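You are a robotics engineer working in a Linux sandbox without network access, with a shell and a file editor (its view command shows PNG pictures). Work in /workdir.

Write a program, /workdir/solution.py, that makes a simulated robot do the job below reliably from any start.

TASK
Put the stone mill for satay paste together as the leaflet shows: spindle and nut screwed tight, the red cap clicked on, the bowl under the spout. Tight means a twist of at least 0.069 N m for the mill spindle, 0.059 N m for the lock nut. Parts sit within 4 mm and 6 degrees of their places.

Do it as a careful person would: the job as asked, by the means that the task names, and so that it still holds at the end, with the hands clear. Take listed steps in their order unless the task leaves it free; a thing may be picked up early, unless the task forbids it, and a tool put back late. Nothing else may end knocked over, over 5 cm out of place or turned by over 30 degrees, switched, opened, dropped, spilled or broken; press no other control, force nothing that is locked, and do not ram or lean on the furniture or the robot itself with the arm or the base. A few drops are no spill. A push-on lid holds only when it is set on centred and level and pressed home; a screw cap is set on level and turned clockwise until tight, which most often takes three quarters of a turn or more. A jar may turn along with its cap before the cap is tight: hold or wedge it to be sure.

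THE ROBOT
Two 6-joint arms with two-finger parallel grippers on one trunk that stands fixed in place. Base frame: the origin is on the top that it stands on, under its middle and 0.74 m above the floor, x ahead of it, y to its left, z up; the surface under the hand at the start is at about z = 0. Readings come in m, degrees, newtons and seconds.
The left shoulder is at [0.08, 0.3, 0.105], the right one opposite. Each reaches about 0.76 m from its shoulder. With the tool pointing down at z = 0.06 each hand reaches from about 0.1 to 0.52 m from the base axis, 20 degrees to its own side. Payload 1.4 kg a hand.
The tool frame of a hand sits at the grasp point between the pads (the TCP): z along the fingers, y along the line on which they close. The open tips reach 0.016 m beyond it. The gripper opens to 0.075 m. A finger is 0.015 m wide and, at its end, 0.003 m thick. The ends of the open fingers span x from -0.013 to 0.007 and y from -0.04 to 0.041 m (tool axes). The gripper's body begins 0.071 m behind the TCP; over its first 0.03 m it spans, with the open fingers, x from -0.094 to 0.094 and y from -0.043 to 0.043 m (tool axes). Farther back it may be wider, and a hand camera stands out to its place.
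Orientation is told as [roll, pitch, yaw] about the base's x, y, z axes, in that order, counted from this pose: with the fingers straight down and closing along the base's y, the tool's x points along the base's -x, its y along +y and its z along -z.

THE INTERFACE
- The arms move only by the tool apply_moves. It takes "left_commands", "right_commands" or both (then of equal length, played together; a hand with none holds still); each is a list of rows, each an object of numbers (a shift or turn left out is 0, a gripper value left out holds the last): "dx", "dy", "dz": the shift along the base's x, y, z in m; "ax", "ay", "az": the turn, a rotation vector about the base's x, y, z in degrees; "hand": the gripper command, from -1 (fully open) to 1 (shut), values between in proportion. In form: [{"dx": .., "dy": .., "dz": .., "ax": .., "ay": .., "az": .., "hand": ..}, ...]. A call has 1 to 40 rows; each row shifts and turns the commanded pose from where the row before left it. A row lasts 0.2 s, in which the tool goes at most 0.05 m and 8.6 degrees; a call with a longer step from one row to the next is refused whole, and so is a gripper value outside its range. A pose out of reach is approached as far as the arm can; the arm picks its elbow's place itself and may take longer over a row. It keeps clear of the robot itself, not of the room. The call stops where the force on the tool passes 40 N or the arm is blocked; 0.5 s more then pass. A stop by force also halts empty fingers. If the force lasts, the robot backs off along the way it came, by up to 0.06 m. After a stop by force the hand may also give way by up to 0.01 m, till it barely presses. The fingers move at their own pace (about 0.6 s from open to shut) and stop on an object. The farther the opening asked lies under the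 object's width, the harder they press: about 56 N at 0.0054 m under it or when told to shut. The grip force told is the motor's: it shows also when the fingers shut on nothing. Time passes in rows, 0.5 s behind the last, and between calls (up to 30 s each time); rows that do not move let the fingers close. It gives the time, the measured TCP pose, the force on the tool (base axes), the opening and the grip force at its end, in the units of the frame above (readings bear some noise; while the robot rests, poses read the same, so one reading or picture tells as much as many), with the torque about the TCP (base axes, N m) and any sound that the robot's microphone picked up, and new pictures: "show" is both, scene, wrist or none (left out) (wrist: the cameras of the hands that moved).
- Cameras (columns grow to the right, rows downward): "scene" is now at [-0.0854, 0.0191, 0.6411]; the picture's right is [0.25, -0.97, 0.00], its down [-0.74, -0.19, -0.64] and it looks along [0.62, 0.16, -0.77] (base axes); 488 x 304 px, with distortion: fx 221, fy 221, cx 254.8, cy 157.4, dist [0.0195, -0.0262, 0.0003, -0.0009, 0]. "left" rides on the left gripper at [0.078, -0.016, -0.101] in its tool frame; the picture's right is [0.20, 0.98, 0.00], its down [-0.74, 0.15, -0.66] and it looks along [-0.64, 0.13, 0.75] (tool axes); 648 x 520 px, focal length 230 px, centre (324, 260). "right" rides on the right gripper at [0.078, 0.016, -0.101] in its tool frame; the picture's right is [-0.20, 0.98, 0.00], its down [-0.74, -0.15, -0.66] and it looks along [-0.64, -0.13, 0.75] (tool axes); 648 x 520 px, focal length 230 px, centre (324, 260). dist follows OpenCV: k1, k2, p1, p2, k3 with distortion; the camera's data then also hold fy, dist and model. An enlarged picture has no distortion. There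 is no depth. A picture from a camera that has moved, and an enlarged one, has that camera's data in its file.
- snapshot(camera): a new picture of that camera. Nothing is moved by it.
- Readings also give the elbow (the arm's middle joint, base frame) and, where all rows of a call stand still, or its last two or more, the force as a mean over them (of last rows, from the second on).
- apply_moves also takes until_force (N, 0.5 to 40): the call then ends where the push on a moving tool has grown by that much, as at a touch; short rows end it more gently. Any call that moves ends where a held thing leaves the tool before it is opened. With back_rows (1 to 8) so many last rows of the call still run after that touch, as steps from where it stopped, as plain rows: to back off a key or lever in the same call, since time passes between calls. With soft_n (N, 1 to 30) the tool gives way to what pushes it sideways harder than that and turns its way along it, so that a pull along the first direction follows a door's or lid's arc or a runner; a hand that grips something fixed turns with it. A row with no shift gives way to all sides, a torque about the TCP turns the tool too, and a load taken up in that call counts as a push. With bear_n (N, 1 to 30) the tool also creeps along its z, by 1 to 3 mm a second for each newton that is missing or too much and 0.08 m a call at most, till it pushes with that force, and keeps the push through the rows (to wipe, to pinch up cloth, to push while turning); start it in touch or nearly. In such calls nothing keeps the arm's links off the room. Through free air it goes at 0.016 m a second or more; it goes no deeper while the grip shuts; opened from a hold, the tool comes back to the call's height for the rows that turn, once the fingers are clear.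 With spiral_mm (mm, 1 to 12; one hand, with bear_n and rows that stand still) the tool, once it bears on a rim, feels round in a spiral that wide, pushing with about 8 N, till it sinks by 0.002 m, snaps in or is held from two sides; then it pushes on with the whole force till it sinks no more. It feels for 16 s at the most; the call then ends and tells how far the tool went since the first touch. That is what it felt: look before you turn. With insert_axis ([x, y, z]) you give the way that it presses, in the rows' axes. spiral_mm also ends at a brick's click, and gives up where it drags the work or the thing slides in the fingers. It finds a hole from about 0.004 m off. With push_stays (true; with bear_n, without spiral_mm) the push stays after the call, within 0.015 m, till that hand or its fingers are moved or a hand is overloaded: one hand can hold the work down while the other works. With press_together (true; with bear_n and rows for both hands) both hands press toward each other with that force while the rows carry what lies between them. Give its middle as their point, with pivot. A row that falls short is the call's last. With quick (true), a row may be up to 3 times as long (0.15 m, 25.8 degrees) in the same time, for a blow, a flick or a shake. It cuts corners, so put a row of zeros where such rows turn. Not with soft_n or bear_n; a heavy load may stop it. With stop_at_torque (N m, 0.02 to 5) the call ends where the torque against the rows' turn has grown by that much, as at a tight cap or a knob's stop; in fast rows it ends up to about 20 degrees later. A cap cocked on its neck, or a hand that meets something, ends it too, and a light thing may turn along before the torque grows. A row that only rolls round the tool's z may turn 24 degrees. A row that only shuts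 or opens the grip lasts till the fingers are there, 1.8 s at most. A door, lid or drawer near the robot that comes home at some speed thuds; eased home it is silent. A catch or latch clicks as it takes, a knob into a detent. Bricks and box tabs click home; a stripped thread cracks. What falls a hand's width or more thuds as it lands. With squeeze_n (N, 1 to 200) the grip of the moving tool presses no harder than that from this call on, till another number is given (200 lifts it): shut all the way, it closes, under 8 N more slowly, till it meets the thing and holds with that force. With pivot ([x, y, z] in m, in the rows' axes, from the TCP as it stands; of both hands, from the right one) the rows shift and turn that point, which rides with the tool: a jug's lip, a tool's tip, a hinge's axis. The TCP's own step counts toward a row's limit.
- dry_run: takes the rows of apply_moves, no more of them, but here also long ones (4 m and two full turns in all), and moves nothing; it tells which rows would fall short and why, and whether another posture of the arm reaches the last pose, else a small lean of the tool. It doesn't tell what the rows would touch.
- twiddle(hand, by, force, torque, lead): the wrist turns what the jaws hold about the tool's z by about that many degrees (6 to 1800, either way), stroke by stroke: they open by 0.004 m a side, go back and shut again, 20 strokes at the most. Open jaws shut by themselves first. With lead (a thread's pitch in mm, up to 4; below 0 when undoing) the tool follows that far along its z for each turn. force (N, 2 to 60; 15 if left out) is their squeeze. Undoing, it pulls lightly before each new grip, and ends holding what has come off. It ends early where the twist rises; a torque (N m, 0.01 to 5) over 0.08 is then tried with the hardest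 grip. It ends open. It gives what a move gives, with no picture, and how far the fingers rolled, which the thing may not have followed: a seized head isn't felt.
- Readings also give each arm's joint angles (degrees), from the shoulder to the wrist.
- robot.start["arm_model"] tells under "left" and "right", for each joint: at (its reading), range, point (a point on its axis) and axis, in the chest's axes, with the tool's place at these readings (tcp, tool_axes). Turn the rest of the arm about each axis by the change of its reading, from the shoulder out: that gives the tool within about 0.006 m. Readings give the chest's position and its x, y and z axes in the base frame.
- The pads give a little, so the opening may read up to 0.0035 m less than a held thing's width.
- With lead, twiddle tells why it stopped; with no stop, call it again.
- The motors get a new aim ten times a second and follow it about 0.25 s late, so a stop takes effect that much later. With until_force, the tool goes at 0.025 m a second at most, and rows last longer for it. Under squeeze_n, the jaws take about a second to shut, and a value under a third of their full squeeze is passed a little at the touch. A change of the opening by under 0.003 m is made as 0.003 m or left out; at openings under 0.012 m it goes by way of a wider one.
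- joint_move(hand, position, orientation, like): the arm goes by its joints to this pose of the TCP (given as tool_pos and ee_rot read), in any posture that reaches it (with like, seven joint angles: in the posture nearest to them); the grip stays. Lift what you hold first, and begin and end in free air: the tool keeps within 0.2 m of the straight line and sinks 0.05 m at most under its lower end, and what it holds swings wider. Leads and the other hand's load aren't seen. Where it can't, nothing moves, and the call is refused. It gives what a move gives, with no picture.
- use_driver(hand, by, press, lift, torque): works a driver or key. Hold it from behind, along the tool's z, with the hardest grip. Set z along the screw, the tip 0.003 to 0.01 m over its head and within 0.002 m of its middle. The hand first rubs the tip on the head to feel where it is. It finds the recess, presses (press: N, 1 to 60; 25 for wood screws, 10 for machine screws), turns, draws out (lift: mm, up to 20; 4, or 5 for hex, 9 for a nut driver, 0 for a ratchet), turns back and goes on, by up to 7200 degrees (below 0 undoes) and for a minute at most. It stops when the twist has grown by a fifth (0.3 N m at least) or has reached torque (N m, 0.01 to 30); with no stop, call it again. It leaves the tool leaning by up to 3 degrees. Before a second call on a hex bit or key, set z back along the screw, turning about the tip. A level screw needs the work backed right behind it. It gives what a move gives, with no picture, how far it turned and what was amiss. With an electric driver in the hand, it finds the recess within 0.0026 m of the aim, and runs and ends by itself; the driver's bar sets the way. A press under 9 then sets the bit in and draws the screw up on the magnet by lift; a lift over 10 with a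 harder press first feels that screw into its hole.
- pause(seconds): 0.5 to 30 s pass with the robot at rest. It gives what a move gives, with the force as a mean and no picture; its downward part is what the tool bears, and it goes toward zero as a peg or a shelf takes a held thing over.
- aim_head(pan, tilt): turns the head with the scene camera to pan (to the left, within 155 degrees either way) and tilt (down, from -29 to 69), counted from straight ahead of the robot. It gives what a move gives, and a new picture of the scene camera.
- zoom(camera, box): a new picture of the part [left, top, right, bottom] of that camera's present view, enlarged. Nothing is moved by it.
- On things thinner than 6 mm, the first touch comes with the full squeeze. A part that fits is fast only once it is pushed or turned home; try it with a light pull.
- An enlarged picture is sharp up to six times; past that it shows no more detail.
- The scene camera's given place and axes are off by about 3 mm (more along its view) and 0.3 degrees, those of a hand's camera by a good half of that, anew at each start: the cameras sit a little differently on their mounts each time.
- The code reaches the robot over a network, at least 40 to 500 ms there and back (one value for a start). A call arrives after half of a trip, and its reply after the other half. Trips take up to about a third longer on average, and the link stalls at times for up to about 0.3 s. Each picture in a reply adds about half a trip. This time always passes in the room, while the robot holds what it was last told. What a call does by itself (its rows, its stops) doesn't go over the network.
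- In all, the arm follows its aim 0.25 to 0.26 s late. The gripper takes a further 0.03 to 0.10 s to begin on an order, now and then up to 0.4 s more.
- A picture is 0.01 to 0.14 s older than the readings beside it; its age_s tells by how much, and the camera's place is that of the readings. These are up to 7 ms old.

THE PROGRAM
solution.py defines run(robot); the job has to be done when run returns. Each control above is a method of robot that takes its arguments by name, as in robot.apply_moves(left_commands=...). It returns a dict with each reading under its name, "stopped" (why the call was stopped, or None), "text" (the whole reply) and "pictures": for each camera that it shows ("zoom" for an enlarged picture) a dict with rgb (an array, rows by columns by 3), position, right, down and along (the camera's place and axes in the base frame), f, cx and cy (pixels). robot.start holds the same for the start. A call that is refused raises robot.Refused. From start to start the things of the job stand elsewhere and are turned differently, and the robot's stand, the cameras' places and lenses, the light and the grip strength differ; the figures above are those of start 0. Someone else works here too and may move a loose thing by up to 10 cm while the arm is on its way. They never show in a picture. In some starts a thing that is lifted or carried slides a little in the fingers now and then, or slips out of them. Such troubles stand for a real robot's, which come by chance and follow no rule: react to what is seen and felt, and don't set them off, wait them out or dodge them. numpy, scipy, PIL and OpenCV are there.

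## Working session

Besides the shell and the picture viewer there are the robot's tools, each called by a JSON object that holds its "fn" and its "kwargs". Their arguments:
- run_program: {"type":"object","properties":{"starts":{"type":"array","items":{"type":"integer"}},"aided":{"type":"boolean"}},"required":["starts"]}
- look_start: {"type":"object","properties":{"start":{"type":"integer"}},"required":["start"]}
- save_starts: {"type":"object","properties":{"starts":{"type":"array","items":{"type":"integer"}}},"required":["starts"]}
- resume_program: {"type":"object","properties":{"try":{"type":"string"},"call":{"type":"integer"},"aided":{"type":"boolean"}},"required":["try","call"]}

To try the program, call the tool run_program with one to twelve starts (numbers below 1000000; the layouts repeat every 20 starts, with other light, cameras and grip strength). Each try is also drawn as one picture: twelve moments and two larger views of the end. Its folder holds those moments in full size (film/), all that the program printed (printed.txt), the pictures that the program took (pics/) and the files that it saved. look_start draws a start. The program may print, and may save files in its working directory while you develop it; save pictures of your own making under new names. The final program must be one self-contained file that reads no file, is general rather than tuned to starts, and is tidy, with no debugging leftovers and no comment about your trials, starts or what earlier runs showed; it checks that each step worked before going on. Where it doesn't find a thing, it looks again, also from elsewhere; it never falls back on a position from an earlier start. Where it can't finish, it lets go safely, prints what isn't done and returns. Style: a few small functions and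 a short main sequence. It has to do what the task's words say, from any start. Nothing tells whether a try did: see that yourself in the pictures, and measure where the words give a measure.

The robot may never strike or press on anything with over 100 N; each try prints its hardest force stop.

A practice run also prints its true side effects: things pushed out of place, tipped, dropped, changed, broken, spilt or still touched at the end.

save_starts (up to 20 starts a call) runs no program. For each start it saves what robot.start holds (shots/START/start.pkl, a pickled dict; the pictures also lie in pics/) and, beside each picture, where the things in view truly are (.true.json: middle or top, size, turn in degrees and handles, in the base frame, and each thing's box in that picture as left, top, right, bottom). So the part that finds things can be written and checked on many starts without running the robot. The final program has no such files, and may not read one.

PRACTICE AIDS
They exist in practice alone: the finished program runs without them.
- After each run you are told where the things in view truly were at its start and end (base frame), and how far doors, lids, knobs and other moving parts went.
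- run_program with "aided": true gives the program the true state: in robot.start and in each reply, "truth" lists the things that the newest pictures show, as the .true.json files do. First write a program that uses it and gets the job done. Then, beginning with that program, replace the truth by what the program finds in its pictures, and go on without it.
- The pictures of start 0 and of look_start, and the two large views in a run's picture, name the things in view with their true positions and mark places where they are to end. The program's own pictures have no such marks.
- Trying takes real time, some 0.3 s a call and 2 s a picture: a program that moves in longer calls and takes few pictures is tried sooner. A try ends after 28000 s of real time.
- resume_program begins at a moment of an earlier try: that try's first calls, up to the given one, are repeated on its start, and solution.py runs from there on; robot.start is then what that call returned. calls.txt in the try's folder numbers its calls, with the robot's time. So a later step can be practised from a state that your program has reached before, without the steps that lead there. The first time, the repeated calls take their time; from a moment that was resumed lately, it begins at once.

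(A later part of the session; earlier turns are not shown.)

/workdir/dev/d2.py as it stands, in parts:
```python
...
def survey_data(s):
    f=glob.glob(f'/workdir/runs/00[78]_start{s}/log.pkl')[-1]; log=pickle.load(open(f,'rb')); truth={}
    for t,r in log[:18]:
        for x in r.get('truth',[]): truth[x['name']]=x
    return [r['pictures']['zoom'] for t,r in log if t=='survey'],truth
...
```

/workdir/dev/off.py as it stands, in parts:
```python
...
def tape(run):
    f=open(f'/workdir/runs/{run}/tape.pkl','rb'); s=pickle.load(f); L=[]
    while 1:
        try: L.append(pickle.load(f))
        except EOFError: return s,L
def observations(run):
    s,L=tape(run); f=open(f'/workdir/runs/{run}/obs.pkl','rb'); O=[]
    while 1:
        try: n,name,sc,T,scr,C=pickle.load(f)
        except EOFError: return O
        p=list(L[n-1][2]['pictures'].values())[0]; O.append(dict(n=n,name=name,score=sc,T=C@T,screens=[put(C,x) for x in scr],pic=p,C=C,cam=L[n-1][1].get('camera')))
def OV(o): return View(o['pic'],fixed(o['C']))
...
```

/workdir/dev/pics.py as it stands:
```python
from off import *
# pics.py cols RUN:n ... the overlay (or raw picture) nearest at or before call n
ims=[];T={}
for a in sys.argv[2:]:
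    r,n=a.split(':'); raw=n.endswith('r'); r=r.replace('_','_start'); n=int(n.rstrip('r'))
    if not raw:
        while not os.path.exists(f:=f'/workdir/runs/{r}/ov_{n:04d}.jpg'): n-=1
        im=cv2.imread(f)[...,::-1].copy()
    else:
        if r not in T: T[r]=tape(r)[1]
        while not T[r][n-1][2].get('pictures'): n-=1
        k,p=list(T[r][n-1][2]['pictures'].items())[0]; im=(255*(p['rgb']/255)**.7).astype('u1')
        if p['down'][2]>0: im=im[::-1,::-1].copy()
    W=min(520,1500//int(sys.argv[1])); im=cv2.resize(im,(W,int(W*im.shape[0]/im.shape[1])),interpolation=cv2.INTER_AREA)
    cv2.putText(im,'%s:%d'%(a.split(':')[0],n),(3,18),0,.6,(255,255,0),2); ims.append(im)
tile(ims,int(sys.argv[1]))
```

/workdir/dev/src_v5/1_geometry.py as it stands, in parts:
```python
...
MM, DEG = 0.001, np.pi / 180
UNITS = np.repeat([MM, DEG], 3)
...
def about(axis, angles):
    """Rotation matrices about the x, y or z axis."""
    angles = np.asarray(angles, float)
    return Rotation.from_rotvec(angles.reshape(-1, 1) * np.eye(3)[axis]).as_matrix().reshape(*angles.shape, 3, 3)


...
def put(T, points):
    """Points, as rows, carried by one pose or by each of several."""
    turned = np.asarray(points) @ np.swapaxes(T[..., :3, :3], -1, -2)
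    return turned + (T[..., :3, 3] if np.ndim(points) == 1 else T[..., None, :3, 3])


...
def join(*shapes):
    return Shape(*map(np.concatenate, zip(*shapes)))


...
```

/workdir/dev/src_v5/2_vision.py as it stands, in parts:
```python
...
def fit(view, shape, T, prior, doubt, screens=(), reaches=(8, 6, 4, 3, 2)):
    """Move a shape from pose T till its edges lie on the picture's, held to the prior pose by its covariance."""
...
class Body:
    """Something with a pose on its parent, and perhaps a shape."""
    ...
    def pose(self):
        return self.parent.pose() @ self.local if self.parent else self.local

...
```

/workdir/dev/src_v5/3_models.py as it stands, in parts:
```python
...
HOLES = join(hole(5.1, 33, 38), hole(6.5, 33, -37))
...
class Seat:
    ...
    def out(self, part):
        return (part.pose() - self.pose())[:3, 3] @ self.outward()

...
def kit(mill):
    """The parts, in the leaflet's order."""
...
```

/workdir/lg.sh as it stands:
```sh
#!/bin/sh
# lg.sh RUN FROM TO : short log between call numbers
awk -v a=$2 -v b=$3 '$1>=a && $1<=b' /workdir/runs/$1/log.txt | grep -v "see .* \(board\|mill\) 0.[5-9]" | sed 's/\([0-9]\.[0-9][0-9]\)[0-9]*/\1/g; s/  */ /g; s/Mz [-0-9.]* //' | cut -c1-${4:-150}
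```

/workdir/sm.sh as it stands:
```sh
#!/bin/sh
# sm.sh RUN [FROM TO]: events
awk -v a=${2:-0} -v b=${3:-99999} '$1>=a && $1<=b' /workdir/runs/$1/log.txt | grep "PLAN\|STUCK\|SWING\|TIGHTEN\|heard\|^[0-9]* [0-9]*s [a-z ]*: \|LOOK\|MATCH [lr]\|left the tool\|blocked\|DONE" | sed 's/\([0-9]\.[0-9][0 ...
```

```bash
cd /workdir && ./sm.sh 030_start39 | cut -c1-4000; echo; ./sm.sh 030_start57 800 | cut -c1-3000; echo; ./sm.sh 030_start77 | cut -c1-5000; cat dev/q4.py; cat dev/hooks.py
```

```text
41 LOOK spindle left 10 10 0.67 21;42 MATCH left spindle 0.79 34;46 PLAN spindle left cost 0.0 lean 22 ;109 TIGHTEN left 19 lean 25;243 LOOK brass ring left 10 10 0.95 18;244 MATCH left brass ring 0.84 24;248 PLAN brass ring left cost 3.0 lean 38 ;316 LOOK upper stone left 10 10 0.77 83;317 MATCH left upper stone 0.84 95;321 PLAN upper stone left cost 1.0 lean 38 ;389 LOOK crank arm right 10 10 0.81 79;390 MATCH right crank arm 0.77 75;398 PLAN crank arm right cost 8.4 lean 45 ;455 SWING crank arm left -38.54 0.0;480 LOOK drive peg left 8 8 0.84 27;481 MATCH left drive peg 0.94 35;485 PLAN drive peg left cost 1.3 lean 45 ;554 STUCK drive peg 11.70;580 STUCK drive peg 11.76;614 STUCK drive peg 7.78;641 STUCK drive peg 11.68;673 STUCK drive peg 9.93;707 STUCK drive peg 11.88;739 STUCK drive peg 10.30;775 STUCK drive peg 7.33;780 drive peg: it does not go in;821 LOOK drive peg left 8 8 0.35 -0;824 LOOK drive peg left 113 347 0.00 -inf;827 LOOK drive peg right 105 234 0.00 -inf;830 LOOK drive peg left 42 129 0.00 -inf;833 LOOK drive peg left 11 87 0.00 -inf;836 LOOK drive peg right 23 76 0.45 4;837 MATCH right drive peg 0.38 1;840 LOOK drive peg right 231 1930 0.00 -inf;843 LOOK drive peg left 221 1699 0.33 -0;846 LOOK drive peg right 203 1478 0.43 2;847 MATCH right drive peg 0.43 3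;850 LOOK drive peg left 175 1275 0.20 -3;853 LOOK drive peg right 129 1100 0.00 -inf;856 LOOK drive peg left 153 971 0.72 23;857 MATCH left drive peg 0.77 28;859 drive peg: there is no way to hold it;877 LOOK drive peg left 8 8 0.42 4;878 MATCH left drive peg 0.53 10;880 drive peg: there is no way to hold it;898 LOOK drive peg left 8 8 0.62 15;899 MATCH left drive peg 0.87 29;901 drive peg: there is no way to hold it;919 LOOK drive peg left 8 8 0.47 7;920 MATCH left drive peg 0.52 10;922 drive peg: there is no way to hold it;

863 LOOK crank grip right 6 6 0.81 24;864 MATCH right crank grip 0.86 25;896 PLAN crank grip right cost 8.2 lean 75 ;922 crank grip: the fingers missed it;946 LOOK crank grip right 96 321 0.00 -inf;949 LOOK crank grip left 91 225 0.00 -inf;952 LOOK crank grip right 32 134 0.72 19;953 MATCH right crank grip 0.79 28;955 crank grip: there is no way to hold it;973 LOOK crank grip right 103 323 0.00 -inf;976 LOOK crank grip left 60 220 0.00 -inf;979 LOOK crank grip right 55 160 0.71 20;980 MATCH right crank grip 0.78 28;982 crank grip: there is no way to hold it;1000 LOOK crank grip right 100 321 0.00 -inf;1003 LOOK crank grip left 95 221 0.00 -inf;1006 LOOK crank grip right 55 126 0.69 26;1007 MATCH right crank grip 0.81 34;1009 crank grip: there is no way to hold it;1027 LOOK crank grip right 100 322 0.00 -inf;1030 LOOK crank grip left 98 222 0.00 -inf;1033 LOOK crank grip right 59 124 0.70 26;1034 MATCH right crank grip 0.77 29;1036 crank grip: there is no way to hold it;

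41 LOOK spindle left 10 10 0.71 26;42 MATCH left spindle 0.85 36;46 PLAN spindle left cost 0.0 lean 30 ;105 TIGHTEN left 19 lean 70;250 LOOK brass ring left 10 10 0.76 17;251 MATCH left brass ring 0.93 34;255 PLAN brass ring left cost 3.0 lean 38 ;320 LOOK upper stone left 9 9 0.86 106;321 MATCH left upper stone 0.77 92;325 PLAN upper stone left cost 1.8 lean 38 ;387 LOOK crank arm right 9 9 0.69 48;388 MATCH right crank arm 0.74 59;392 PLAN crank arm left cost 3.3 lean 45 ;447 SWING crank arm right 138.79 14.60;477 SWING crank arm left 14.79 0.0;505 LOOK drive peg left 9 9 0.67 9;506 MATCH left drive peg 0.69 11;510 PLAN drive peg left cost 2.3 lean 45 ;514 drive peg: it does not lie as it did;534 LOOK drive peg left 9 9 0.64 11;535 MATCH left drive peg 0.75 17;539 PLAN drive peg left cost 1.3 lean 45 ;612 STUCK drive peg 11.55;654 LOOK white washer left 9 9 0.86 18;655 MATCH left white washer 0.83 25;659 PLAN white washer left cost 2.4 lean 37 ;717 LOOK lock nut right 10 10 0.69 18;718 MATCH right lock nut 0.81 23;722 PLAN lock nut right cost 1.5 lean 45 ;786 TIGHTEN left 17 lean 70;954 LOOK crank grip right 6 6 0.87 26;955 MATCH right crank grip 0.85 27;987 PLAN crank grip right cost 8.2 lean 82 ;1000 crank grip: the arm does not get there;1021 LOOK crank grip right 6 6 0.67 17;1022 MATCH right crank grip 0.85 27;1024 crank grip: there is no way to hold it;1042 LOOK crank grip right 6 6 0.75 22;1043 MATCH right crank grip 0.83 28;1045 crank grip: there is no way to hold it;1063 LOOK crank grip right 6 6 0.68 20;1064 MATCH right crank grip 0.86 30;1066 crank grip: there is no way to hold it;1084 LOOK crank grip right 6 6 0.79 24;1085 MATCH right crank grip 0.80 26;1125 PLAN crank grip right cost 14.5 lean 90 ;1190 LOOK red cap right 9 9 0.89 13;1191 MATCH right red cap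 0.78 15;1195 PLAN red cap right cost 1.7 lean 37 ;1237 STUCK red cap 7.06;1276 heard: snap;1287 LOOK feed hopper left 10 10 0.77 37;1288 MATCH left feed hopper 0.80 41;1292 PLAN feed hopper left cost 0.1 lean 45 ;1349 LOOK bowl right 12 12 0.69 43;1350 MATCH right bowl 0.83 65;1354 PLAN bowl right cost 1.0 lean 37 ;1358 bowl: it does not lie as it did;1378 LOOK bowl right 10 10 0.75 62;1379 MATCH right bowl 0.83 70;1383 PLAN bowl right cost 1.0 lean 38 ;
from off import *
s,L=tape(sys.argv[1]); last=None
for n in range(int(sys.argv[2]),int(sys.argv[3])):
    r=L[n-1][2]; t={x['name']:x for x in r.get('truth',[])}
    if 'upper millstone' in t and 'drive peg' in t and L[n-1][1].get('camera')=='scene':
        print(n,*['%s %s %.0f/%.0f'%(k[-5:],t[k]['centre'],t[k]['yaw'],t[k]['tilt']) for k in ('upper millstone','crank arm','drive peg') if k in t])


# ================= dev hooks
import pickle, time, os, traceback
np.set_printoptions(precision=2, suppress=True, linewidth=200)
class Logged:
    def __init__(self, robot):
        self._r, self.start, self.n, self.truth, self.clock, self.log = robot, robot.start, 0, {}, 0, open('log.txt', 'w')
        self.obs = open('obs.pkl', 'wb'); self.tape = open('tape.pkl', 'wb'); pickle.dump(robot.start, self.tape)
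        self.Refused = robot.Refused; self.keep(robot.start)
    def keep(self, r):
        for t in r.get('truth', []): self.truth[t['name']] = t
    def __getattr__(self, name):
        if name.startswith('_'): raise AttributeError(name)
        def call(**kw):
            r = getattr(self._r, name)(**kw); self.n += 1; self.keep(r); self.clock = r.get('clock', self.clock); self.last = r
            pickle.dump((name, kw, r), self.tape); self.tape.flush()
            if name == 'apply_moves':
                h = 'left' if 'left_commands' in kw else 'right'; rows = kw[h + '_commands']
                extra = [l for l in r['text'].split('\n') if not l.startswith(('clock', 'left_', 'right_', 'chest', 'head pan', 'left joints', 'right joints', 'truth', 'true'))]
                say('  mv', h[0], len(rows), np.array([sum(x.get(k, 0) for x in rows) for k in ('dx', 'dy', 'dz')]) * 1e3, {k: v for k, v in kw.items() if 'commands' not in k} or '',
                    'p', np.array(r[h + '_tool_pos']) * 1e3, 'F', r[h + '_contact_force'], 'Mz', r[h + '_moment'][2], 'o %.1f' % (r[h + '_opening'] * 1e3), r[h + '_gripper_force'], ' | '.join(extra)[:400])
            return r
        return call
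DEV = {}
def say(*a):
    R = DEV['robot']; print('%d %.0fs' % (R.n, R.clock), *a, file=R.log, flush=True)
def tell(*a):
    say(*a); print(*a)
_measure = Belief.measure
def measure_logged(self, view, body, screens=(), least=0.45):
    before = inv(view.camera.pose()) @ body.pose(); s = _measure(self, view, body, screens, least); T = body.pose()
    g = gap(before, inv(view.camera.pose()) @ T) / UNITS
    say('see', view.camera.name, 'f%.0f' % view.f, body.name, '%.2f' % s, g, 'MISS' if s < least else '')
    if not hasattr(view, 'im'): view.im = (255 * (view.rgb / 255) ** .7).astype('u1'); view.n = DEV['robot'].n
    for u in view.pixels(T, body.shape.points[view.outline(body.shape, T, screens)]):
        cv2.circle(view.im, tuple(int(x) for x in np.round(u * 16)), 13, (0, 255, 0) if s >= least else (255, 0, 255), -1, cv2.LINE_AA, 4)
    C = inv(view.camera.pose())
    if body.name not in ('mill', 'board', 'fingers'): pickle.dump((view.n, body.name, s, C @ T, [put(C, x).astype('f4') for x in screens], view.camera.pose()), DEV['robot'].obs); DEV['robot'].obs.flush()
    cv2.imwrite('ov_%04d.jpg' % view.n, (view.im if view.camera.name == 'scene' else view.im[::-1, ::-1])[..., ::-1])
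    return s
Belief.measure = measure_logged
def save(shop, tag, *extra):
    R = shop.robot; shop.robot = None; lenses = shop.lenses
    names = {k: v for k, v in globals().items() if isinstance(v, type)}
    def enc(o):
        return o
    import copyreg, io
    class P(pickle.Pickler):
        def persistent_id(self, o):
            if isinstance(o, type) and names.get(o.__name__) is o and o.__name__ in ('Shop', 'Arm', 'Body', 'Part', 'Belief', 'Shape', 'View', 'Seat'): return o.__name__
    P(open('state_%s.pkl' % tag, 'wb')).dump((R.n + DEV.get('n0', 0), shop, extra)); shop.robot = R
    say('SAVED', tag, 'call', R.n + DEV.get('n0', 0))
def load(robot, path):
    class U(pickle.Unpickler):
        def persistent_load(self, name): return globals()[name]
    n, shop, extra = U(open(path, 'rb')).load(); shop.robot = robot; DEV['n0'] = n
    for p, q in zip(shop.parts, kit(shop.mill)):
        for k, v in vars(q).items():
            if k == 'seat':
                for st in v.stages: st.host = {t.name: t for t in [shop.mill, *shop.parts]}[st.host.name]
            if k not in STATE: setattr(p, k, v)
        pass
    for a in shop.arms: a.heard = ''
    return (shop, *extra)
STATE = ('parent', 'local', 'fast', 'placed')
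NAMES = {'spindle': 'mill spindle', 'brass ring': 'brass bearing ring', 'upper stone': 'upper millstone', 'red cap': 'grip cap', 'bowl': 'small blue bowl'}
final_run = globals().get('run')
def run(robot):
    DEV['robot'] = robot = Logged(robot)
    try: trial(robot)
    except Exception: tell(traceback.format_exc()[-700:])
def truth(shop, part):
    t = shop.robot.truth.get(NAMES.get(part.name, part.name)); c = put(part.pose(), (.045 * (part.name == 'crank arm'), 0, part.height / 2))
    if t: say('TRUTH', part.name, t['centre'], t['yaw'], t['tilt'], 'belief', c * 1e3, 'out %.1f spin %.1f' % (part.seat.out(part) / MM, part.seat.spin(part) / DEG))
```

```bash
cd /workdir && export OMP_NUM_THREADS=1 OPENBLAS_NUM_THREADS=1; grep -v "  mv " runs/030_start39/log.txt | awk '$1>=485 && $1<=615' | grep "see\|TRUTH\|STUCK\|feed" | grep -v " mill \| board " | cut -c1-150 | head -90; (cd dev; python3 q4.py 030_start39 485 830 | cut -c1-200 | awk 'NR%3==0')
```

```text
489 752s see left f700 drive peg 0.91 [ 0.77 -0.05  0.04 -0.55 -0.14  0.74] 
495 759s see left f700 drive peg 0.95 [-0.31 -0.03  0.2  -0.3  -0.09  3.01] 
501 766s see left f700 drive peg 0.97 [-1.01 -0.55 -0.33 -0.12 -0.04 -0.29] 
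508 775s see left f611 drive peg 0.83 [-0.13  0.16  0.15 -0.17 -0.11  0.  ] 
508 775s see left f611 crank arm 0.79 [ 0.44  0.27 -0.2  -0.02 -0.13 -0.36] 
508 775s see scene f1225 crank arm 0.82 [-0.01 -0.01 -0.01  0.01  0.02 -0.01] 
508 775s see scene f1225 drive peg 0.81 [ 0.18 -0.2  -0.14 -0.07 -0.05 -0.02] 
515 781s see left f700 drive peg 0.83 [ 0.15 -0.1  -0.07  0.15  0.05  0.  ] 
515 781s see left f700 crank arm 0.76 [ 0.13  0.04  0.05  0.02 -0.04 -0.08] 
515 781s see scene f1225 crank arm 0.83 [-0.01  0.01 -0.01  0.    0.01 -0.  ] 
515 781s see scene f1225 drive peg 0.72 [-0.06 -0.02 -0.09  0.01  0.01 -0.01] 
520 784s see left f700 drive peg 0.87 [ 0.04 -0.01  0.03 -0.   -0.03  0.  ] 
520 784s see left f700 crank arm 0.75 [-0.66  0.05 -0.12 -0.03 -0.09  0.01] 
520 784s see scene f1225 crank arm 0.83 [-0.    0.01 -0.01  0.    0.01 -0.  ] 
520 784s see scene f1225 drive peg 0.71 [ 0.2  -0.27 -0.23  0.02  0.02 -0.02] 
522 786s TRUTH drive peg [0.415, 0.083, 0.187] 26.0 7 belief [413.83  81.74 186.26] out 39.8 spin 80.3
523 787s feed 11.050148358984881 -0.1492930913437604 [ 0.16 -0.7   0.   -0.06  0.03  0.04]
524 788s feed 8.149237429120058 -0.056946543148016567 [-0.13  0.02  0.   -0.06  0.04  0.04]
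525 789s feed 2.1796841838763723 -3.0252937649958356 [-0.54 -0.45  0.    0.27  0.05 -0.33]
526 790s feed 0.8017695851262725 -2.729943639586356 [ 0.47  0.46  0.    0.18  0.01 -0.12]
529 790s see left f700 drive peg 0.79 [ 0.24 -0.3   0.03 -0.21 -0.16 -0.  ] 
529 790s see left f700 crank arm 0.81 [ 0.18  0.16  0.11 -0.02  0.1  -0.22] 
529 790s see scene f1225 crank arm 0.84 [-0.04 -0.   -0.03  0.02 -0.02 -0.01] 
529 790s see scene f1225 drive peg 0.75 [-0.08  0.09  0.03  0.01  0.01  0.  ] 
529 790s TRUTH drive peg [0.415, 0.085, 0.173] 26.0 7 belief [413.48  83.25 173.05] out 26.5 spin 80.1
532 790s see left f700 drive peg 0.80 [ 0.07 -0.07 -0.06  0.05  0.04 -0.  ] 
532 790s see left f700 upper stone 0.81 [-0.    0.09 -0.03  0.05 -0.04  5.23] 
532 790s see scene f1225 upper stone 0.65 [ 0.01 -0.05 -0.01 -0.    0.    0.02] 
532 790s see scene f1225 drive peg 0.68 [-0.28  0.3   0.07  0.12  0.11  0.  ] 
538 795s see left f700 drive peg 0.84 [-0.1   0.1   0.05 -0.03 -0.03  0.  ] 
538 795s see left f700 upper stone 0.67 [ 0.32  0.07 -0.05  0.   -0.04 -0.02] 
538 795s see scene f1225 upper stone 0.66 [-0.01 -0.01  0.01 -0.    0.    0.01] 
538 795s see scene f1225 drive peg 0.58 [-0.13  0.14  0.03  0.05  0.04  0.  ] 
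543 798s see left f700 drive peg 0.91 [ 0.02 -0.02  0.02 -0.02 -0.02  0.  ] 
543 798s see left f700 upper stone 0.63 [ 0.26 -0.06 -0.03  0.03 -0.02 -0.  ] 
543 798s see scene f1225 upper stone 0.67 [-0.01 -0.01  0.01 -0.    0.    0.02] 
543 798s see scene f1225 drive peg 0.00 [ 0.  0.  0.  0.  0. -0.] MISS
545 800s TRUTH drive peg [0.418, 0.088, 0.162] 32.0 1 belief [416.57  85.49 161.24] out 14.5 spin 80.1
546 801s feed 14.01039507046389 2.5295955370484937 [ 0.67  0.52  0.    0.26 -0.14  0.13]
547 802s feed 11.496674324459912 3.0552262089587017 [ 0.96  0.78  0.    0.1  -0.26  0.23]
548 803s feed 11.312393283921924 5.893925957191084 [ 1.    0.69  0.   -0.24 -0.33  0.1 ]
549 804s feed 10.871869162412025 8.517591902102541 [ 1.   -0.38  0.   -0.4  -0.62  0.05]
550 805s feed 10.772698233848045 11.480164500330275 [ 1.16 -0.57  0.   -0.31 -0.56  0.05]
551 806s feed 10.694616643209963 14.440570129608446 [ 1.19 -0.75  0.   -0.32 -0.39  0.  ]
554 806s see left f700 drive peg 0.92 [-0.46  0.53  0.01  0.74  0.66  0.  ] 
554 806s see left f700 upper stone 0.71 [ 0.38  0.15 -0.17  0.01 -0.   -0.07] 
554 806s see scene f1225 upper stone 0.64 [ 0.01  0.01  0.   -0.01  0.    0.01] 
554 806s see scene f1225 drive peg 0.00 [-0.  0.  0.  0.  0.  0.] MISS
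554 806s TRUTH drive peg [0.419, 0.088, 0.159] 31.0 1 belief [417.11  85.45 158.42] out 11.7 spin 80.2
554 806s STUCK drive peg 11.70935532057391
560 810s see left f700 drive peg 0.89 [-0.25  0.3   0.04  0.18  0.14  0.  ] 
560 810s see left f700 upper stone 0.67 [-0.14 -0.03  0.01  0.02 -0.07 -0.03] 
560 810s see scene f1225 upper stone 0.66 [ 0.02 -0.03 -0.   -0.    0.    0.01] 
560 810s see scene f1225 drive peg 0.00 [ 0. -0.  0. -0. -0.  0.] MISS
565 814s see left f700 drive peg 0.82 [-0.06  0.07  0.02  0.06  0.04  0.  ] 
565 814s see left f700 upper stone 0.63 [ 0.15 -0.01  0.01  0.   -0.03 -0.02] 
565 814s see scene f1225 upper stone 0.66 [-0.01 -0.02  0.   -0.    0.    0.01] 
565 814s see scene f1225 drive peg 0.61 [-0.07  0.07  0.02  0.02  0.02  0.  ] 
570 816s see left f700 drive peg 0.84 [-0.21  0.26 -0.01  0.37  0.28  0.  ] 
570 816s see left f700 upper stone 0.69 [-0.1  -0.11 -0.03 -0.01 -0.06  0.04] 
570 816s see scene f1225 upper stone 0.66 [ 0. -0.  0. -0.  0.  0.] 
570 816s see scene f1225 drive peg 0.59 [ 0.01 -0.01 -0.   -0.   -0.   -0.  ] 
572 819s TRUTH drive peg [0.418, 0.088, 0.161] 31.0 0 belief [415.97  84.99 160.53] out 13.8 spin 80.2
573 820s feed 11.666192608067783 0.8943087994530885 [ 0.28  0.08  0.   -0.32 -0.1   0.18]
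574 821s feed 11.41488430313906 3.7015309789608297 [ 0.79 -0.27  0.   -0.53 -0.65  0.06]
575 822s feed 11.160445795424328 6.45705205279479 [ 0.65 -0.23  0.   -0.16 -0.14  0.02]
576 823s feed 11.049963081403252 9.366929511817455 [ 0.77 -0.28  0.   -0.21 -0.25  0.  ]
577 824s feed 10.812307672214553 12.181250265591533 [ 2.11 -0.73  0.   -0.25 -0.52  0.03]
580 824s see left f700 drive peg 0.78 [-0.67  0.82  0.11  0.99  0.84  0.  ] 
580 824s see left f700 upper stone 0.63 [ 0.21  0.12 -0.12 -0.01 -0.    0.01] 
580 824s see scene f1225 upper stone 0.65 [-0.01  0.06  0.   -0.01  0.   -0.  ] 
580 824s see scene f1225 drive peg 0.00 [ 0. -0.  0.  0. -0. -0.] MISS
580 824s TRUTH drive peg [0.419, 0.087, 0.159] 30.0 1 belief [417.73  85.07 158.5 ] out 11.8 spin 80.0
580 824s STUCK drive peg 11.76554367848068
585 827s see left f700 drive peg 0.74 [-2.02  2.28 -0.43  3.3   2.88 -0.  ] 
585 827s see left f700 upper stone 0.66 [ 0.   -0.02 -0.03 -0.01 -0.04 -0.01] 
585 827s see scene f1225 upper stone 0.65 [-0.05  0.01  0.   -0.    0.   -0.01] 
585 827s see scene f1225 drive peg 0.00 [-0.  0.  0.  0.  0. -0.] MISS
595 836s see left f672 drive peg 0.77 [ 1.29 -1.46  0.45 -2.09 -1.81  0.  ] 
595 836s see left f672 upper stone 0.67 [ 0.15 -0.02 -0.07  0.04 -0.04 -0.01] 
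595 836s see scene f1225 upper stone 0.65 [-0.    0.01  0.   -0.    0.    0.  ] 
595 836s see scene f1225 drive peg 0.46 [-0.12  0.13  0.02  0.04  0.04  0.  ] 
600 839s see left f697 drive peg 0.84 [-1.6   1.85 -0.14  2.61  2.24 -0.  ] 
600 839s see left f697 upper stone 0.66 [ 0.06  0.01 -0.03 -0.02 -0.01 -0.01] 
600 839s see scene f1225 upper stone 0.65 [ 0.  0.  0. -0.  0.  0.] 
600 839s see scene f1225 drive peg 0.47 [ 0.24 -0.26 -0.02 -0.11 -0.1  -0.  ] 
602 842s TRUTH drive peg [0.418, 0.086, 0.165] 25.0 4 belief [417.75  81.95 164.54] out 17.8 spin 79.9
603 842s feed 17.078485723387914 2.356638642253161 [ 2.08 -2.21  0.   -0.56 -0.95 -0.11]
604 844s feed 15.968981898424834 4.221013172780454 [ 0.62 -1.64  0.   -0.36 -0.05 -0.32]
605 844s feed 13.586475810574544 4.797088684655574 [-0.35 -1.8   0.   -0.29  0.21 -0.36]
520 stone [0.414, 0.125, 0.124] -90/0 k arm [0.415, 0.077, 0.18] -90/7 e peg [0.413, 0.082, 0.193] 26/6
538 stone [0.414, 0.125, 0.124] -90/0 k arm [0.419, 0.077, 0.181] -86/6 e peg [0.417, 0.088, 0.171] 31/0
560 stone [0.414, 0.124, 0.124] -90/0 k arm [0.42, 0.077, 0.181] -84/5 e peg [0.418, 0.087, 0.165] 31/1
580 stone [0.415, 0.124, 0.124] -89/0 k arm [0.421, 0.078, 0.181] -83/4 e peg [0.419, 0.087, 0.159] 30/1
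600 stone [0.415, 0.124, 0.124] -89/0 k arm [0.418, 0.078, 0.184] -85/1 e peg [0.417, 0.086, 0.169] 29/1
626 stone [0.414, 0.124, 0.124] -90/0 k arm [0.417, 0.078, 0.182] -87/2 e peg [0.416, 0.086, 0.171] 24/0
647 stone [0.414, 0.124, 0.124] -89/0 k arm [0.419, 0.077, 0.181] -85/5 e peg [0.418, 0.087, 0.165] 24/1
673 stone [0.414, 0.124, 0.124] -88/0 k arm [0.418, 0.077, 0.181] -86/5 e peg [0.417, 0.086, 0.157] 23/2
695 stone [0.414, 0.124, 0.124] -88/0 k arm [0.421, 0.078, 0.182] -82/3 e peg [0.42, 0.086, 0.169] 23/1
722 stone [0.414, 0.124, 0.124] -88/0 k arm [0.418, 0.077, 0.182] -86/3 e peg [0.417, 0.086, 0.172] 22/0
747 stone [0.414, 0.124, 0.124] -88/0 k arm [0.416, 0.076, 0.181] -89/6 e peg [0.416, 0.087, 0.164] 22/0
775 stone [0.414, 0.123, 0.124] -88/0 k arm [0.417, 0.076, 0.181] -88/4 e peg [0.416, 0.085, 0.154] 22/4
806 stone [0.414, 0.124, 0.124] -95/0 k arm [0.406, 0.075, 0.18] -101/8 e peg [0.55, 0.38, 0.012] 113/99
809 stone [0.414, 0.124, 0.124] -95/0 k arm [0.406, 0.075, 0.18] -101/8 e peg [0.55, 0.38, 0.012] 113/99
812 stone [0.414, 0.124, 0.124] -95/0 k arm [0.406, 0.075, 0.18] -101/8 e peg [0.55, 0.38, 0.012] 113/99
815 stone [0.414, 0.124, 0.124] -95/0 k arm [0.406, 0.075, 0.18] -101/8 e peg [0.55, 0.38, 0.012] 113/99
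818 stone [0.414, 0.124, 0.124] -95/0 k arm [0.406, 0.075, 0.18] -101/8 e peg [0.55, 0.38, 0.012] 113/99
```

```bash
cd /workdir/dev && export OMP_NUM_THREADS=1 OPENBLAS_NUM_THREADS=1; cat d2.py | head -40; cat > h1.py <<'E'
from off import *
import glob
ST=kit(Body())[2].shape
def holes(view,T,screens,rng=20):
    screens=[put(T,ST.triangles),*screens]
    doubt=np.diag((0.4,0.4,0.2,0.1,0.1,4)*UNITS)**2
    fits=[fit(view,HOLES,t,t,doubt,screens) for t in T@pose(turn=about(2,np.arange(-rng,rng+1,5)*DEG))]
    return max((((f.score-0.3)*f.count,f) for f in fits),key=first)
for run in sys.argv[1:]:
    s,L=tape(run); O=observations(run); out=[]
    for o in O:
        if o['name']!='upper stone' or o['score']<.38: continue
        t={x['name']:x for x in L[o['n']-1][2].get('truth',[])}
        if 'upper millstone' not in t or 'crank arm' not in t or t['crank arm']['centre'][2]<.17 or t.get('lock nut',{'centre':[0,0,0]})['centre'][2]>.1: continue
        w,f=holes(OV(o),o['T'],o['screens'])
        yaw=lambda T:np.arctan2(T[1,0],T[0,0])/DEG
        ty=t['upper millstone']['yaw']
        out.append('%d%s %.0f|%.0f(w%.0f)'%(o['n'],o['cam'][0],yaw(o['T'])-ty,yaw(f.pose)-ty,w))
    print(run,' '.join(out[:45]))
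E
python3 h1.py 030_start39 030_start77 030_start65 030_start41 030_start60
```

```text
import glob,pickle,sys
from PIL import Image
for _f in sorted(glob.glob('/workdir/src/[1-9]_*.py')): exec(compile(open(_f).read(),_f,'exec'))
np.set_printoptions(precision=2,suppress=True,linewidth=200)
def fixed(T):
    b=Body(); b.local=T; return b
def V(p): return View(p,fixed(camera_pose(p)))
def D(*s): return np.diag((np.array(s)*UNITS)**2)
def overlay(view,items,k=1,screens=(),text=None,gamma=.7,dot=1):
    im=cv2.resize((255*(view.rgb/255)**gamma).astype('u1'),None,fx=k,fy=k,interpolation=cv2.INTER_CUBIC)
    for n,(shape,T) in enumerate(items):
        for u in view.pixels(T,shape.points[view.outline(shape,T,screens)]):
            cv2.circle(im,tuple(int(x) for x in np.round(((u+.5)*k-.5)*16)),int(dot*12),[(0,255,0),(0,255,255),(255,0,255),(255,255,0)][n%4],-1,cv2.LINE_AA,4)
    if view.camera.pose()[2,1]>0: im=im[::-1,::-1].copy()
    if text: cv2.putText(im,text,(4,16),0,.55,(255,255,0),1,cv2.LINE_AA)
    return im
def tile(ims,cols,out='/tmp/a.png',w=None):
    if w: ims=[cv2.resize(i,(w,int(w*i.shape[0]/i.shape[1])),interpolation=cv2.INTER_AREA) for i in ims]
    H=max(i.shape[0] for i in ims);W=max(i.shape[1] for i in ims)
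    M=np.zeros((H*((len(ims)+cols-1)//cols),W*cols,3),'u1')
    for n,i in enumerate(ims): M[n//cols*H:n//cols*H+i.shape[0],n%cols*W:n%cols*W+i.shape[1]]=i
    Image.fromarray(M).save(out)
def survey_data(s):
    f=glob.glob(f'/workdir/runs/00[78]_start{s}/log.pkl')[-1]; log=pickle.load(open(f,'rb')); truth={}
    for t,r in log[:18]:
        for x in r.get('truth',[]): truth[x['name']]=x
    return [r['pictures']['zoom'] for t,r in log if t=='survey'],truth
def defaults(make):
    import inspect
    return {k:p.default for k,p in inspect.signature(make).parameters.items() if p.default is not inspect._empty}
def bundle(make,par,free,cases,rounds=8,reach=8,pw=.3):
    """cases: [items=[(view,screens)],T,doubt]; shared named dimensions"""
    par=dict(par); p0=dict(par)
    for c in cases:
        if len(c)<4: c.append(c[1])
    for it in range(rounds):
        rr=max(2.5,reach*(1-it/(rounds-1))**1.5); sh=make(**par); Ds=[]
        for k in free:
            for e in (1e-4,-1e-4):
                s2=make(**{**par,k:par[k]+e})
030_start39 453r -0|-0(w14) 455s -0|-0(w18) 476l -1|-0(w15) 478s -0|0(w22) 532s 5|-15(w-0) 532s 5|0(w22) 538s 5|-15(w-0) 538s 5|0(w20) 543s 5|-15(w-0) 543s 5|0(w22) 554s 5|-15(w-0) 554s 5|0(w21) 560s 5|-15(w-0) 560s 5|0(w22) 565s 5|-15(w-0) 565s 5|0(w20) 570s 4|-16(w-0) 570s 4|-1(w21) 580s 4|-16(w-0) 580s 4|-0(w21) 585s 4|-16(w-0) 585s 4|-0(w22) 595s 4|-16(w-0) 595s 4|-0(w22) 600s 4|-16(w-0) 600s 4|-0(w22) 614s 4|-16(w-0) 614s 4|-0(w23) 620s 5|-15(w-0) 620s 5|0(w22) 626s 5|-15(w-0) 626s 5|0(w21) 631s 5|-15(w-0) 631s 5|-0(w22) 641s 4|-16(w-0) 641s 4|-1(w22) 647s 4|-16(w-0) 647s 4|-1(w21) 657s 4|-16(w-0) 657s 4|-1(w21) 662s 4|-16(w-0) 662s 4|-1(w21) 673s 3|-17(w-0) 673s 3|-0(w23) 680s 3|-17(w-0)
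030_start77 445l 0|0(w9) 447s -0|0(w22) 477s -0|-0(w22) 503s 0|0(w22) 518s 0|0(w23) 587s 1|-19(w-0) 587s 1|1(w22) 596s 1|-19(w-0) 596s 1|0(w21) 601s 1|-19(w-0) 601s 1|0(w23) 612s 1|-19(w-0) 612s 1|0(w22) 619s 1|-19(w-0) 619s 1|0(w22) 623s 1|-19(w-0) 623s 1|1(w24) 628s 1|-19(w-0) 628s 1|0(w22) 643s 0|-20(w-0) 643s 0|0(w21) 650l 1|1(w-0) 652s 0|0(w20) 713l 0|0(w18) 715s 0|0(w20)
030_start65 441l -0|-0(w12) 443s -0|0(w23) 577s 1|-19(w-0) 577s -0|0(w23) 584s -0|-20(w-0) 584s -0|0(w24) 589s -0|-20(w-0) 589s -0|0(w24) 603s -0|-20(w-0) 603s -0|0(w22) 610l -0|0(w7) 612s -0|0(w23) 676l -0|0(w20) 678s 0|0(w24)
030_start41 434r 0|0(w14) 436s 0|1(w25) 458l -1|-0(w11) 460s -1|-0(w23) 534s -0|-20(w-0) 534s -0|-0(w22) 541s -1|-21(w-0) 541s -1|-0(w23) 546s -1|-21(w-0) 546s -1|-0(w23) 561s -2|-22(w-0) 561s -1|-0(w23) 568l -2|-15(w0) 570s -1|-1(w23) 632l -1|-1(w19) 634s -1|-1(w23) 649s -1|-1(w23)
030_start60 500r 1|1(w2) 502s 0|0(w25) 524l 0|0(w16) 526s -0|0(w23) 561s 0|0(w24) 638s 0|-20(w-0) 638s 0|0(w23) 644s -0|-20(w-0) 644s -0|0(w23) 649s -0|-20(w-0) 649s -0|0(w23) 664s -0|-20(w-0) 664s -0|-0(w24) 671l 0|-20(w-0) 673s -0|-0(w24) 740l -0|0(w18) 742s -0|0(w23) 770s -0|0(w24)
```

```bash
cd /workdir && export OMP_NUM_THREADS=1 OPENBLAS_NUM_THREADS=1; ./lg.sh 030_start39 775 808 170 | grep -v " mill \| board " | head -50; ./lg.sh 030_start39 481 503 170 | grep "FOUND\|TRUTH\|PLAN"; python3 dev/pics.py 3 030_39:480r 030_39:481r 030_39:489r 030_39:856r 030_39:857r 030_39:898r
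```

```text
775 973s see left f700 drive peg 0.83 [-2.27 2.83 0.29 3.54 2.85 -0.01] 
775 973s see left f700 upper stone 0.81 [ 0.41 0.44 0.15 -0.19 0.14 -0.07] 
775 973s see scene f1224 upper stone 0.61 [-0.08 -0.05 0. -0. 0. -0. ] 
775 973s see scene f1224 drive peg 0.00 [ 0. 0. 0. 0. -0. 0.] MISS
775 973s TRUTH drive peg [0.41, 0.08, 0.15] 22.0 4 belief [414.68 83.32 154.03] out 7.3 spin 79.8
775 973s STUCK drive peg 7.33
776 975s mv l 1 [-0.28 -0.98 12.84] p [407.7 86. 192.2] F [-0.6, 2.0, 1.9] o 14.5 36.7 
777 976s mv l 3 [-0.03 0.09 11.87] p [404.8 85.9 193.5] F [3.9, 2.3, 1.2] o 14.5 36.3 
778 978s mv l 3 [2.32 0.14 8.45] p [404.8 85.7 194.7] F [0.7, 1.9, -1.2] o 14.5 36.6 
779 979s mv l 3 [2.03 0.26 6.55] p [405.4 85.8 198. ] F [0.2, 2.1, -1.2] o 14.5 36.6 
780 980s mv l 3 [1.37 0.16 3.64] p [407. 85.8 201.7] F [0.4, 2.0, -1.0] o 14.5 36.6 
780 980s drive peg: it does not go in
781 981s mv l 1 [ -7.12 -0.37 -19.73] p [404.3 85.3 197.6] F [2.5, 4.1, 1.4] o 14.5 36.9 
782 982s mv l 3 [-0.02 0.05 6.42] p [403.4 85.7 198.1] F [0.6, 1.5, -0.4] o 14.5 37.0 
783 983s mv l 3 [ 0.71 -0.29 4.73] p [402.7 85.5 199. ] F [0.8, 1.5, -0.4] o 14.5 36.7 
784 984s mv l 3 [ 1.12 -0.11 3.51] p [403.1 85.4 201.1] F [0.8, 1.2, -0.2] o 14.5 36.2 
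785 985s mv l 3 [ 0.72 -0.03 1.75] p [403.3 85.3 201.6] F [0.5, 1.2, -1.0] o 14.5 37.5 
786 987s mv l 3 [ 0.03 0.12 30.01] p [402.2 79.3 237.4] F [-1.9, -0.5, -4.2] o 14.5 36.7 
787 991s mv l 20 [136.3 297.56 -84.9 ] p [535.6 373.2 157.2] F [-6.2, -0.9, -3.1] o 14.5 36.7 
788 993s mv l 3 [ 2.87 3.65 -34.71] p [538.5 378.7 124.9] F [3.2, 0.2, 1.7] o 14.5 36.5 
789 994s mv l 3 [-0.03 -1.85 -6.05] p [537.6 377.4 116.5] F [-2.8, -0.4, 0.0] o 14.5 36.8 
790 995s mv l 3 [ 0.86 -0.55 -5.99] p [539.8 377.5 113.7] F [0.1, -0.3, 0.0] o 14.5 36.8 
791 996s mv l 3 [-1.34 -0.65 -6.05] p [537.7 377.2 106.5] F [1.4, 0.3, 1.2] o 14.5 36.8 
792 997s mv l 3 [ 0.75 -0.36 -5.95] p [539.5 376.5 100.7] F [4.9, 1.2, 0.6] o 14.5 37.4 
793 998s mv l 3 [-1.05 0.34 -5.99] p [539.2 376.1 95. ] F [2.1, 0.3, 1.2] o 14.5 36.8 
794 1000s mv l 3 [-0.76 0.74 -6.01] p [537.7 375.9 87.6] F [-0.1, 0.0, 1.7] o 14.5 36.9 
795 1001s mv l 3 [ 0.73 0.94 -6.03] p [538.1 377.1 82. ] F [-4.4, -0.8, -0.3] o 14.5 36.7 
796 1002s mv l 3 [ 0.33 -0.26 -6. ] p [537. 377.2 76.6] F [1.0, -0.3, 0.5] o 14.5 36.8 
797 1003s mv l 2 [ 1.42 -0.36 -4.15] p [538.9 377.1 71.4] F [1.4, -0.2, 1.2] o 14.5 37.4 
798 1004s mv l 1 [-0.53 0.41 -1.27] p [537.8 376.8 69.4] F [-3.0, -1.0, -1.0] o 14.5 36.7 
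799 1005s mv l 1 [0. 0. 0.] p [538.1 377.3 69.9] F [-0.5, 0.0, 0.1] o 14.7 16.9 
800 1006s mv l 1 [0. 0. 0.] p [537.7 377.3 69.5] F [-0.4, -0.6, 0.1] o 16.3 0.1 
801 1008s mv l 1 [0. 0. 0.] p [538. 377.5 69.7] F [0.8, -0.3, 0.5] o 28.3 0.2 
802 1009s mv l 5 [ 0.05 0.02 50.04] p [538.3 377.9 114.4] F [-1.4, 1.0, -1.2] o 28.3 0.0 
803 1014s mv l 20 [-138.95 -46.94 297. ] p [402.9 330.7 413. ] F [1.1, 1.4, -0.9] o 28.3 0.0 
805 1014s see scene f880 upper stone 0.75 [-0.47 -0.43 0. 0. 0. -9.79] 
805 1014s see scene f880 crank arm 0.84 [ -0.27 -0.1 0.77 1.13 1.72 -10.34] 
481 738s FOUND drive peg 0.94 35 [540.94 377.11 36.79] tilt 0 None
483 746s TRUTH drive peg [0.54, 0.37, 0.03] 104.0 0 belief [541.6 376.76 35.15] out -112.2 spin 154.5
485 746s PLAN drive peg left cost 1.3 lean 45 [ 7.86 72.33 87.7 66.78 5.36 -2.77] seat
```

View /tmp/a.png

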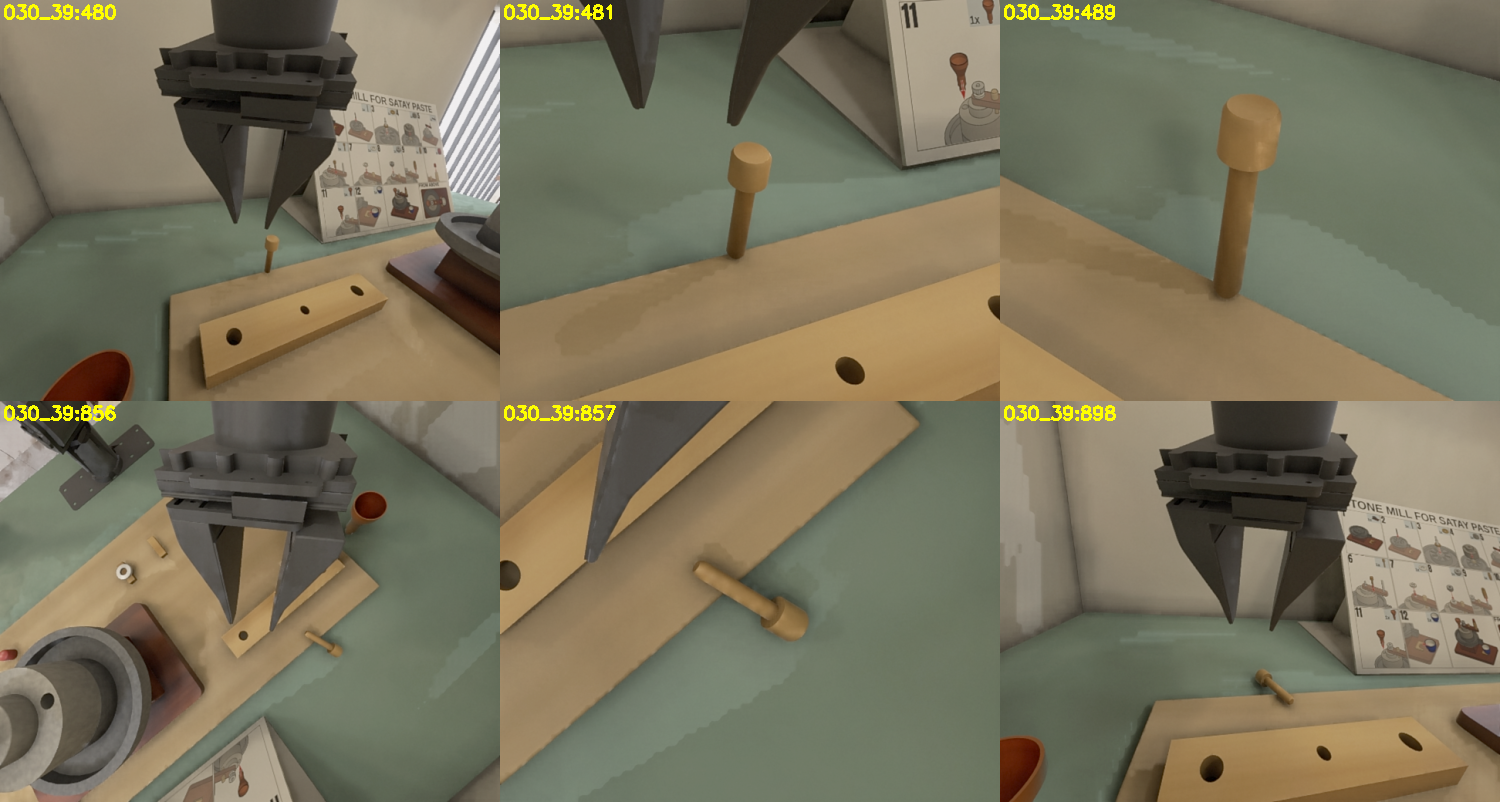

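```bash
cd /workdir/dev && export OMP_NUM_THREADS=1 OPENBLAS_NUM_THREADS=1; python3 - <<'E'
from off import *
for s in range(20):
    t=survey_data(s)[1]
    if s==0: print(list(t))
    b=t['stone mill board']
    for k in t:
        if 'leaf' in k or 'card' in k or 'instr' in k: print(s,k,np.array(t[k]['centre'])-b['centre'],t[k]['size'],t[k]['yaw'],b['centre'],b['yaw'])
E
python3 - <<'E'
from off import *
s,L=tape('030_start39')
print(s['text'][:200])
print([ (x['name'],x['centre'],x['size']) for x in L[856][2]['truth']])
print([ (x['name'],x['centre'],x['size']) for x in s['truth']])
E
```

```text
['brass bearing ring', 'upper millstone', 'crank arm', 'drive peg', 'white washer', 'crank grip', 'small blue bowl', 'mill spindle', 'lock nut', 'grip cap', 'stone mill base', 'stone mill board', 'stone mill leaflet', 'feed hopper']
0 stone mill leaflet [0.3  0.   0.12] [0.42, 0.193, 0.265] -90.0 [0.374, -0.015, 0.014] -90.0
1 stone mill leaflet [0.29 0.   0.12] [0.42, 0.193, 0.265] -89.0 [0.374, 0.085, 0.014] -90.0
2 stone mill leaflet [ 0.29 -0.01  0.12] [0.42, 0.193, 0.265] -90.0 [0.324, -0.065, 0.014] -90.0
3 stone mill leaflet [0.29 0.01 0.12] [0.42, 0.193, 0.265] -91.0 [0.374, 0.035, 0.014] -90.0
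4 stone mill leaflet [ 0.29 -0.11  0.12] [0.42, 0.193, 0.265] -88.0 [0.374, -0.015, 0.014] -90.0
5 stone mill leaflet [0.3  0.   0.12] [0.42, 0.193, 0.265] -90.0 [0.374, -0.015, 0.014] -90.0
6 stone mill leaflet [0.29 0.   0.12] [0.42, 0.193, 0.265] -89.0 [0.374, -0.065, 0.014] -90.0
7 stone mill leaflet [ 0.29 -0.05  0.12] [0.42, 0.193, 0.265] -90.0 [0.374, 0.085, 0.014] -90.0
8 stone mill leaflet [0.3  0.   0.12] [0.42, 0.193, 0.265] -90.0 [0.374, -0.015, 0.014] -90.0
9 stone mill leaflet [ 0.29 -0.04  0.12] [0.42, 0.193, 0.265] -90.0 [0.324, -0.065, 0.014] -90.0
10 stone mill leaflet [0.3  0.   0.12] [0.42, 0.193, 0.265] -90.0 [0.374, -0.015, 0.014] -90.0
11 stone mill leaflet [0.29 0.05 0.12] [0.42, 0.193, 0.265] -91.0 [0.374, -0.015, 0.014] -90.0
12 stone mill leaflet [0.3  0.   0.12] [0.42, 0.193, 0.265] -90.0 [0.374, 0.035, 0.014] -90.0
13 stone mill leaflet [0.29 0.01 0.12] [0.42, 0.193, 0.265] -89.0 [0.374, -0.015, 0.014] -90.0
14 stone mill leaflet [0.29 0.06 0.12] [0.42, 0.193, 0.265] -89.0 [0.374, -0.065, 0.014] -90.0
15 stone mill leaflet [0.29 0.11 0.12] [0.42, 0.193, 0.265] -91.0 [0.324, -0.065, 0.014] -90.0
16 stone mill leaflet [ 0.29 -0.05  0.12] [0.42, 0.193, 0.265] -91.0 [0.374, -0.015, 0.014] -90.0
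17 stone mill leaflet [0.3  0.   0.12] [0.42, 0.193, 0.265] -90.0 [0.374, -0.015, 0.014] -90.0
18 stone mill leaflet [ 0.3  -0.01  0.12] [0.42, 0.193, 0.265] -90.0 [0.374, 0.035, 0.014] -90.0
19 stone mill leaflet [ 0.29 -0.04  0.12] [0.42, 0.193, 0.265] -92.0 [0.374, 0.085, 0.014] -90.0
clock: 0.0
left_tool_pos: [0.1583, 0.5405, 0.1093]
left_ee_rot: [0.6, 0.6, 0.0]
left_contact_force: [1.0, -0.5, -0.2]
left_moment: [0.01, 0.01, 0.02]
left_opening: 0.075
left_gripper_force: 0.0
left_j
[('upper millstone', [0.414, 0.124, 0.124], [0.094, 0.094, 0.049]), ('crank arm', [0.406, 0.075, 0.18], [0.122, 0.028, 0.069]), ('drive peg', [0.55, 0.38, 0.012], [0.016, 0.016, 0.053]), ('white washer', [0.274, 0.219, 0.018], [0.025, 0.025, 0.004]), ('crank grip', [0.463, -0.145, 0.033], [0.024, 0.024, 0.048]), ('feed hopper', [0.456, 0.526, 0.03], [0.038, 0.038, 0.06]), ('small blue bowl', [0.498, -0.25, 0.025], [0.056, 0.056, 0.032]), ('mill spindle', [0.415, 0.123, 0.135], [0.012, 0.012, 0.092]), ('lock nut', [0.288, -0.112, 0.016], [0.027, 0.027, 0.014]), ('grip cap', [0.251, -0.014, 0.016], [0.018, 0.018, 0.014]), ('stone mill base', [0.415, 0.078, 0.054], [0.27, 0.17, 0.09]), ('stone mill board', [0.374, 0.084, 0.014], [0.82, 0.34, 0.027]), ('stone mill leaflet', [0.665, 0.041, 0.133], [0.42, 0.193, 0.265])]
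[('brass bearing ring', [0.274, 0.285, 0.019], [0.026, 0.026, 0.005]), ('upper millstone', [0.234, 0.385, 0.034], [0.094, 0.094, 0.049]), ('crank arm', [0.167, -0.188, 0.035], [0.122, 0.028, 0.069]), ('drive peg', [0.542, 0.379, 0.036], [0.016, 0.016, 0.053]), ('white washer', [0.274, 0.22, 0.018], [0.025, 0.025, 0.004]), ('crank grip', [0.463, -0.144, 0.033], [0.024, 0.024, 0.048]), ('feed hopper', [0.456, 0.526, 0.03], [0.038, 0.038, 0.06]), ('small blue bowl', [0.498, -0.249, 0.025], [0.056, 0.056, 0.032]), ('mill spindle', [0.474, 0.445, 0.055], [0.012, 0.012, 0.092]), ('lock nut', [0.288, -0.111, 0.016], [0.027, 0.027, 0.014]), ('grip cap', [0.251, -0.013, 0.016], [0.018, 0.018, 0.014]), ('fire extinguisher', [-0.199, 0.609, 0.02], [0.198, 0.166, 0.507]), ('stone mill base', [0.414, 0.08, 0.054], [0.27, 0.17, 0.09]), ('stone mill board', [0.374, 0.085, 0.014], [0.82, 0.34, 0.027]), ('stone mill leaflet', [0.665, 0.041, 0.133], [0.42, 0.193, 0.265])]
```

```bash
cd /workdir && ls shots | head -30; ls runs/030_start39 | grep -v ov_ | head -30; ls runs/030_start57/film | head
```

```text
0
1
10
11
12
13
14
15
16
17
18
19
2
3
4
5
6
7
8
9
calls.txt
film
film.png
log.txt
obs.pkl
pics
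printed.txt
solution.py
state_p0.pkl
state_p1.pkl
state_p2.pkl
state_p3.pkl
state_p4.pkl
tape.pkl
00_0s.png
01_71s.png
02_112s.png
03_175s.png
04_283s.png
05_402s.png
06_626s.png
07_820s.png
08_1010s.png
09_1246s.png
```

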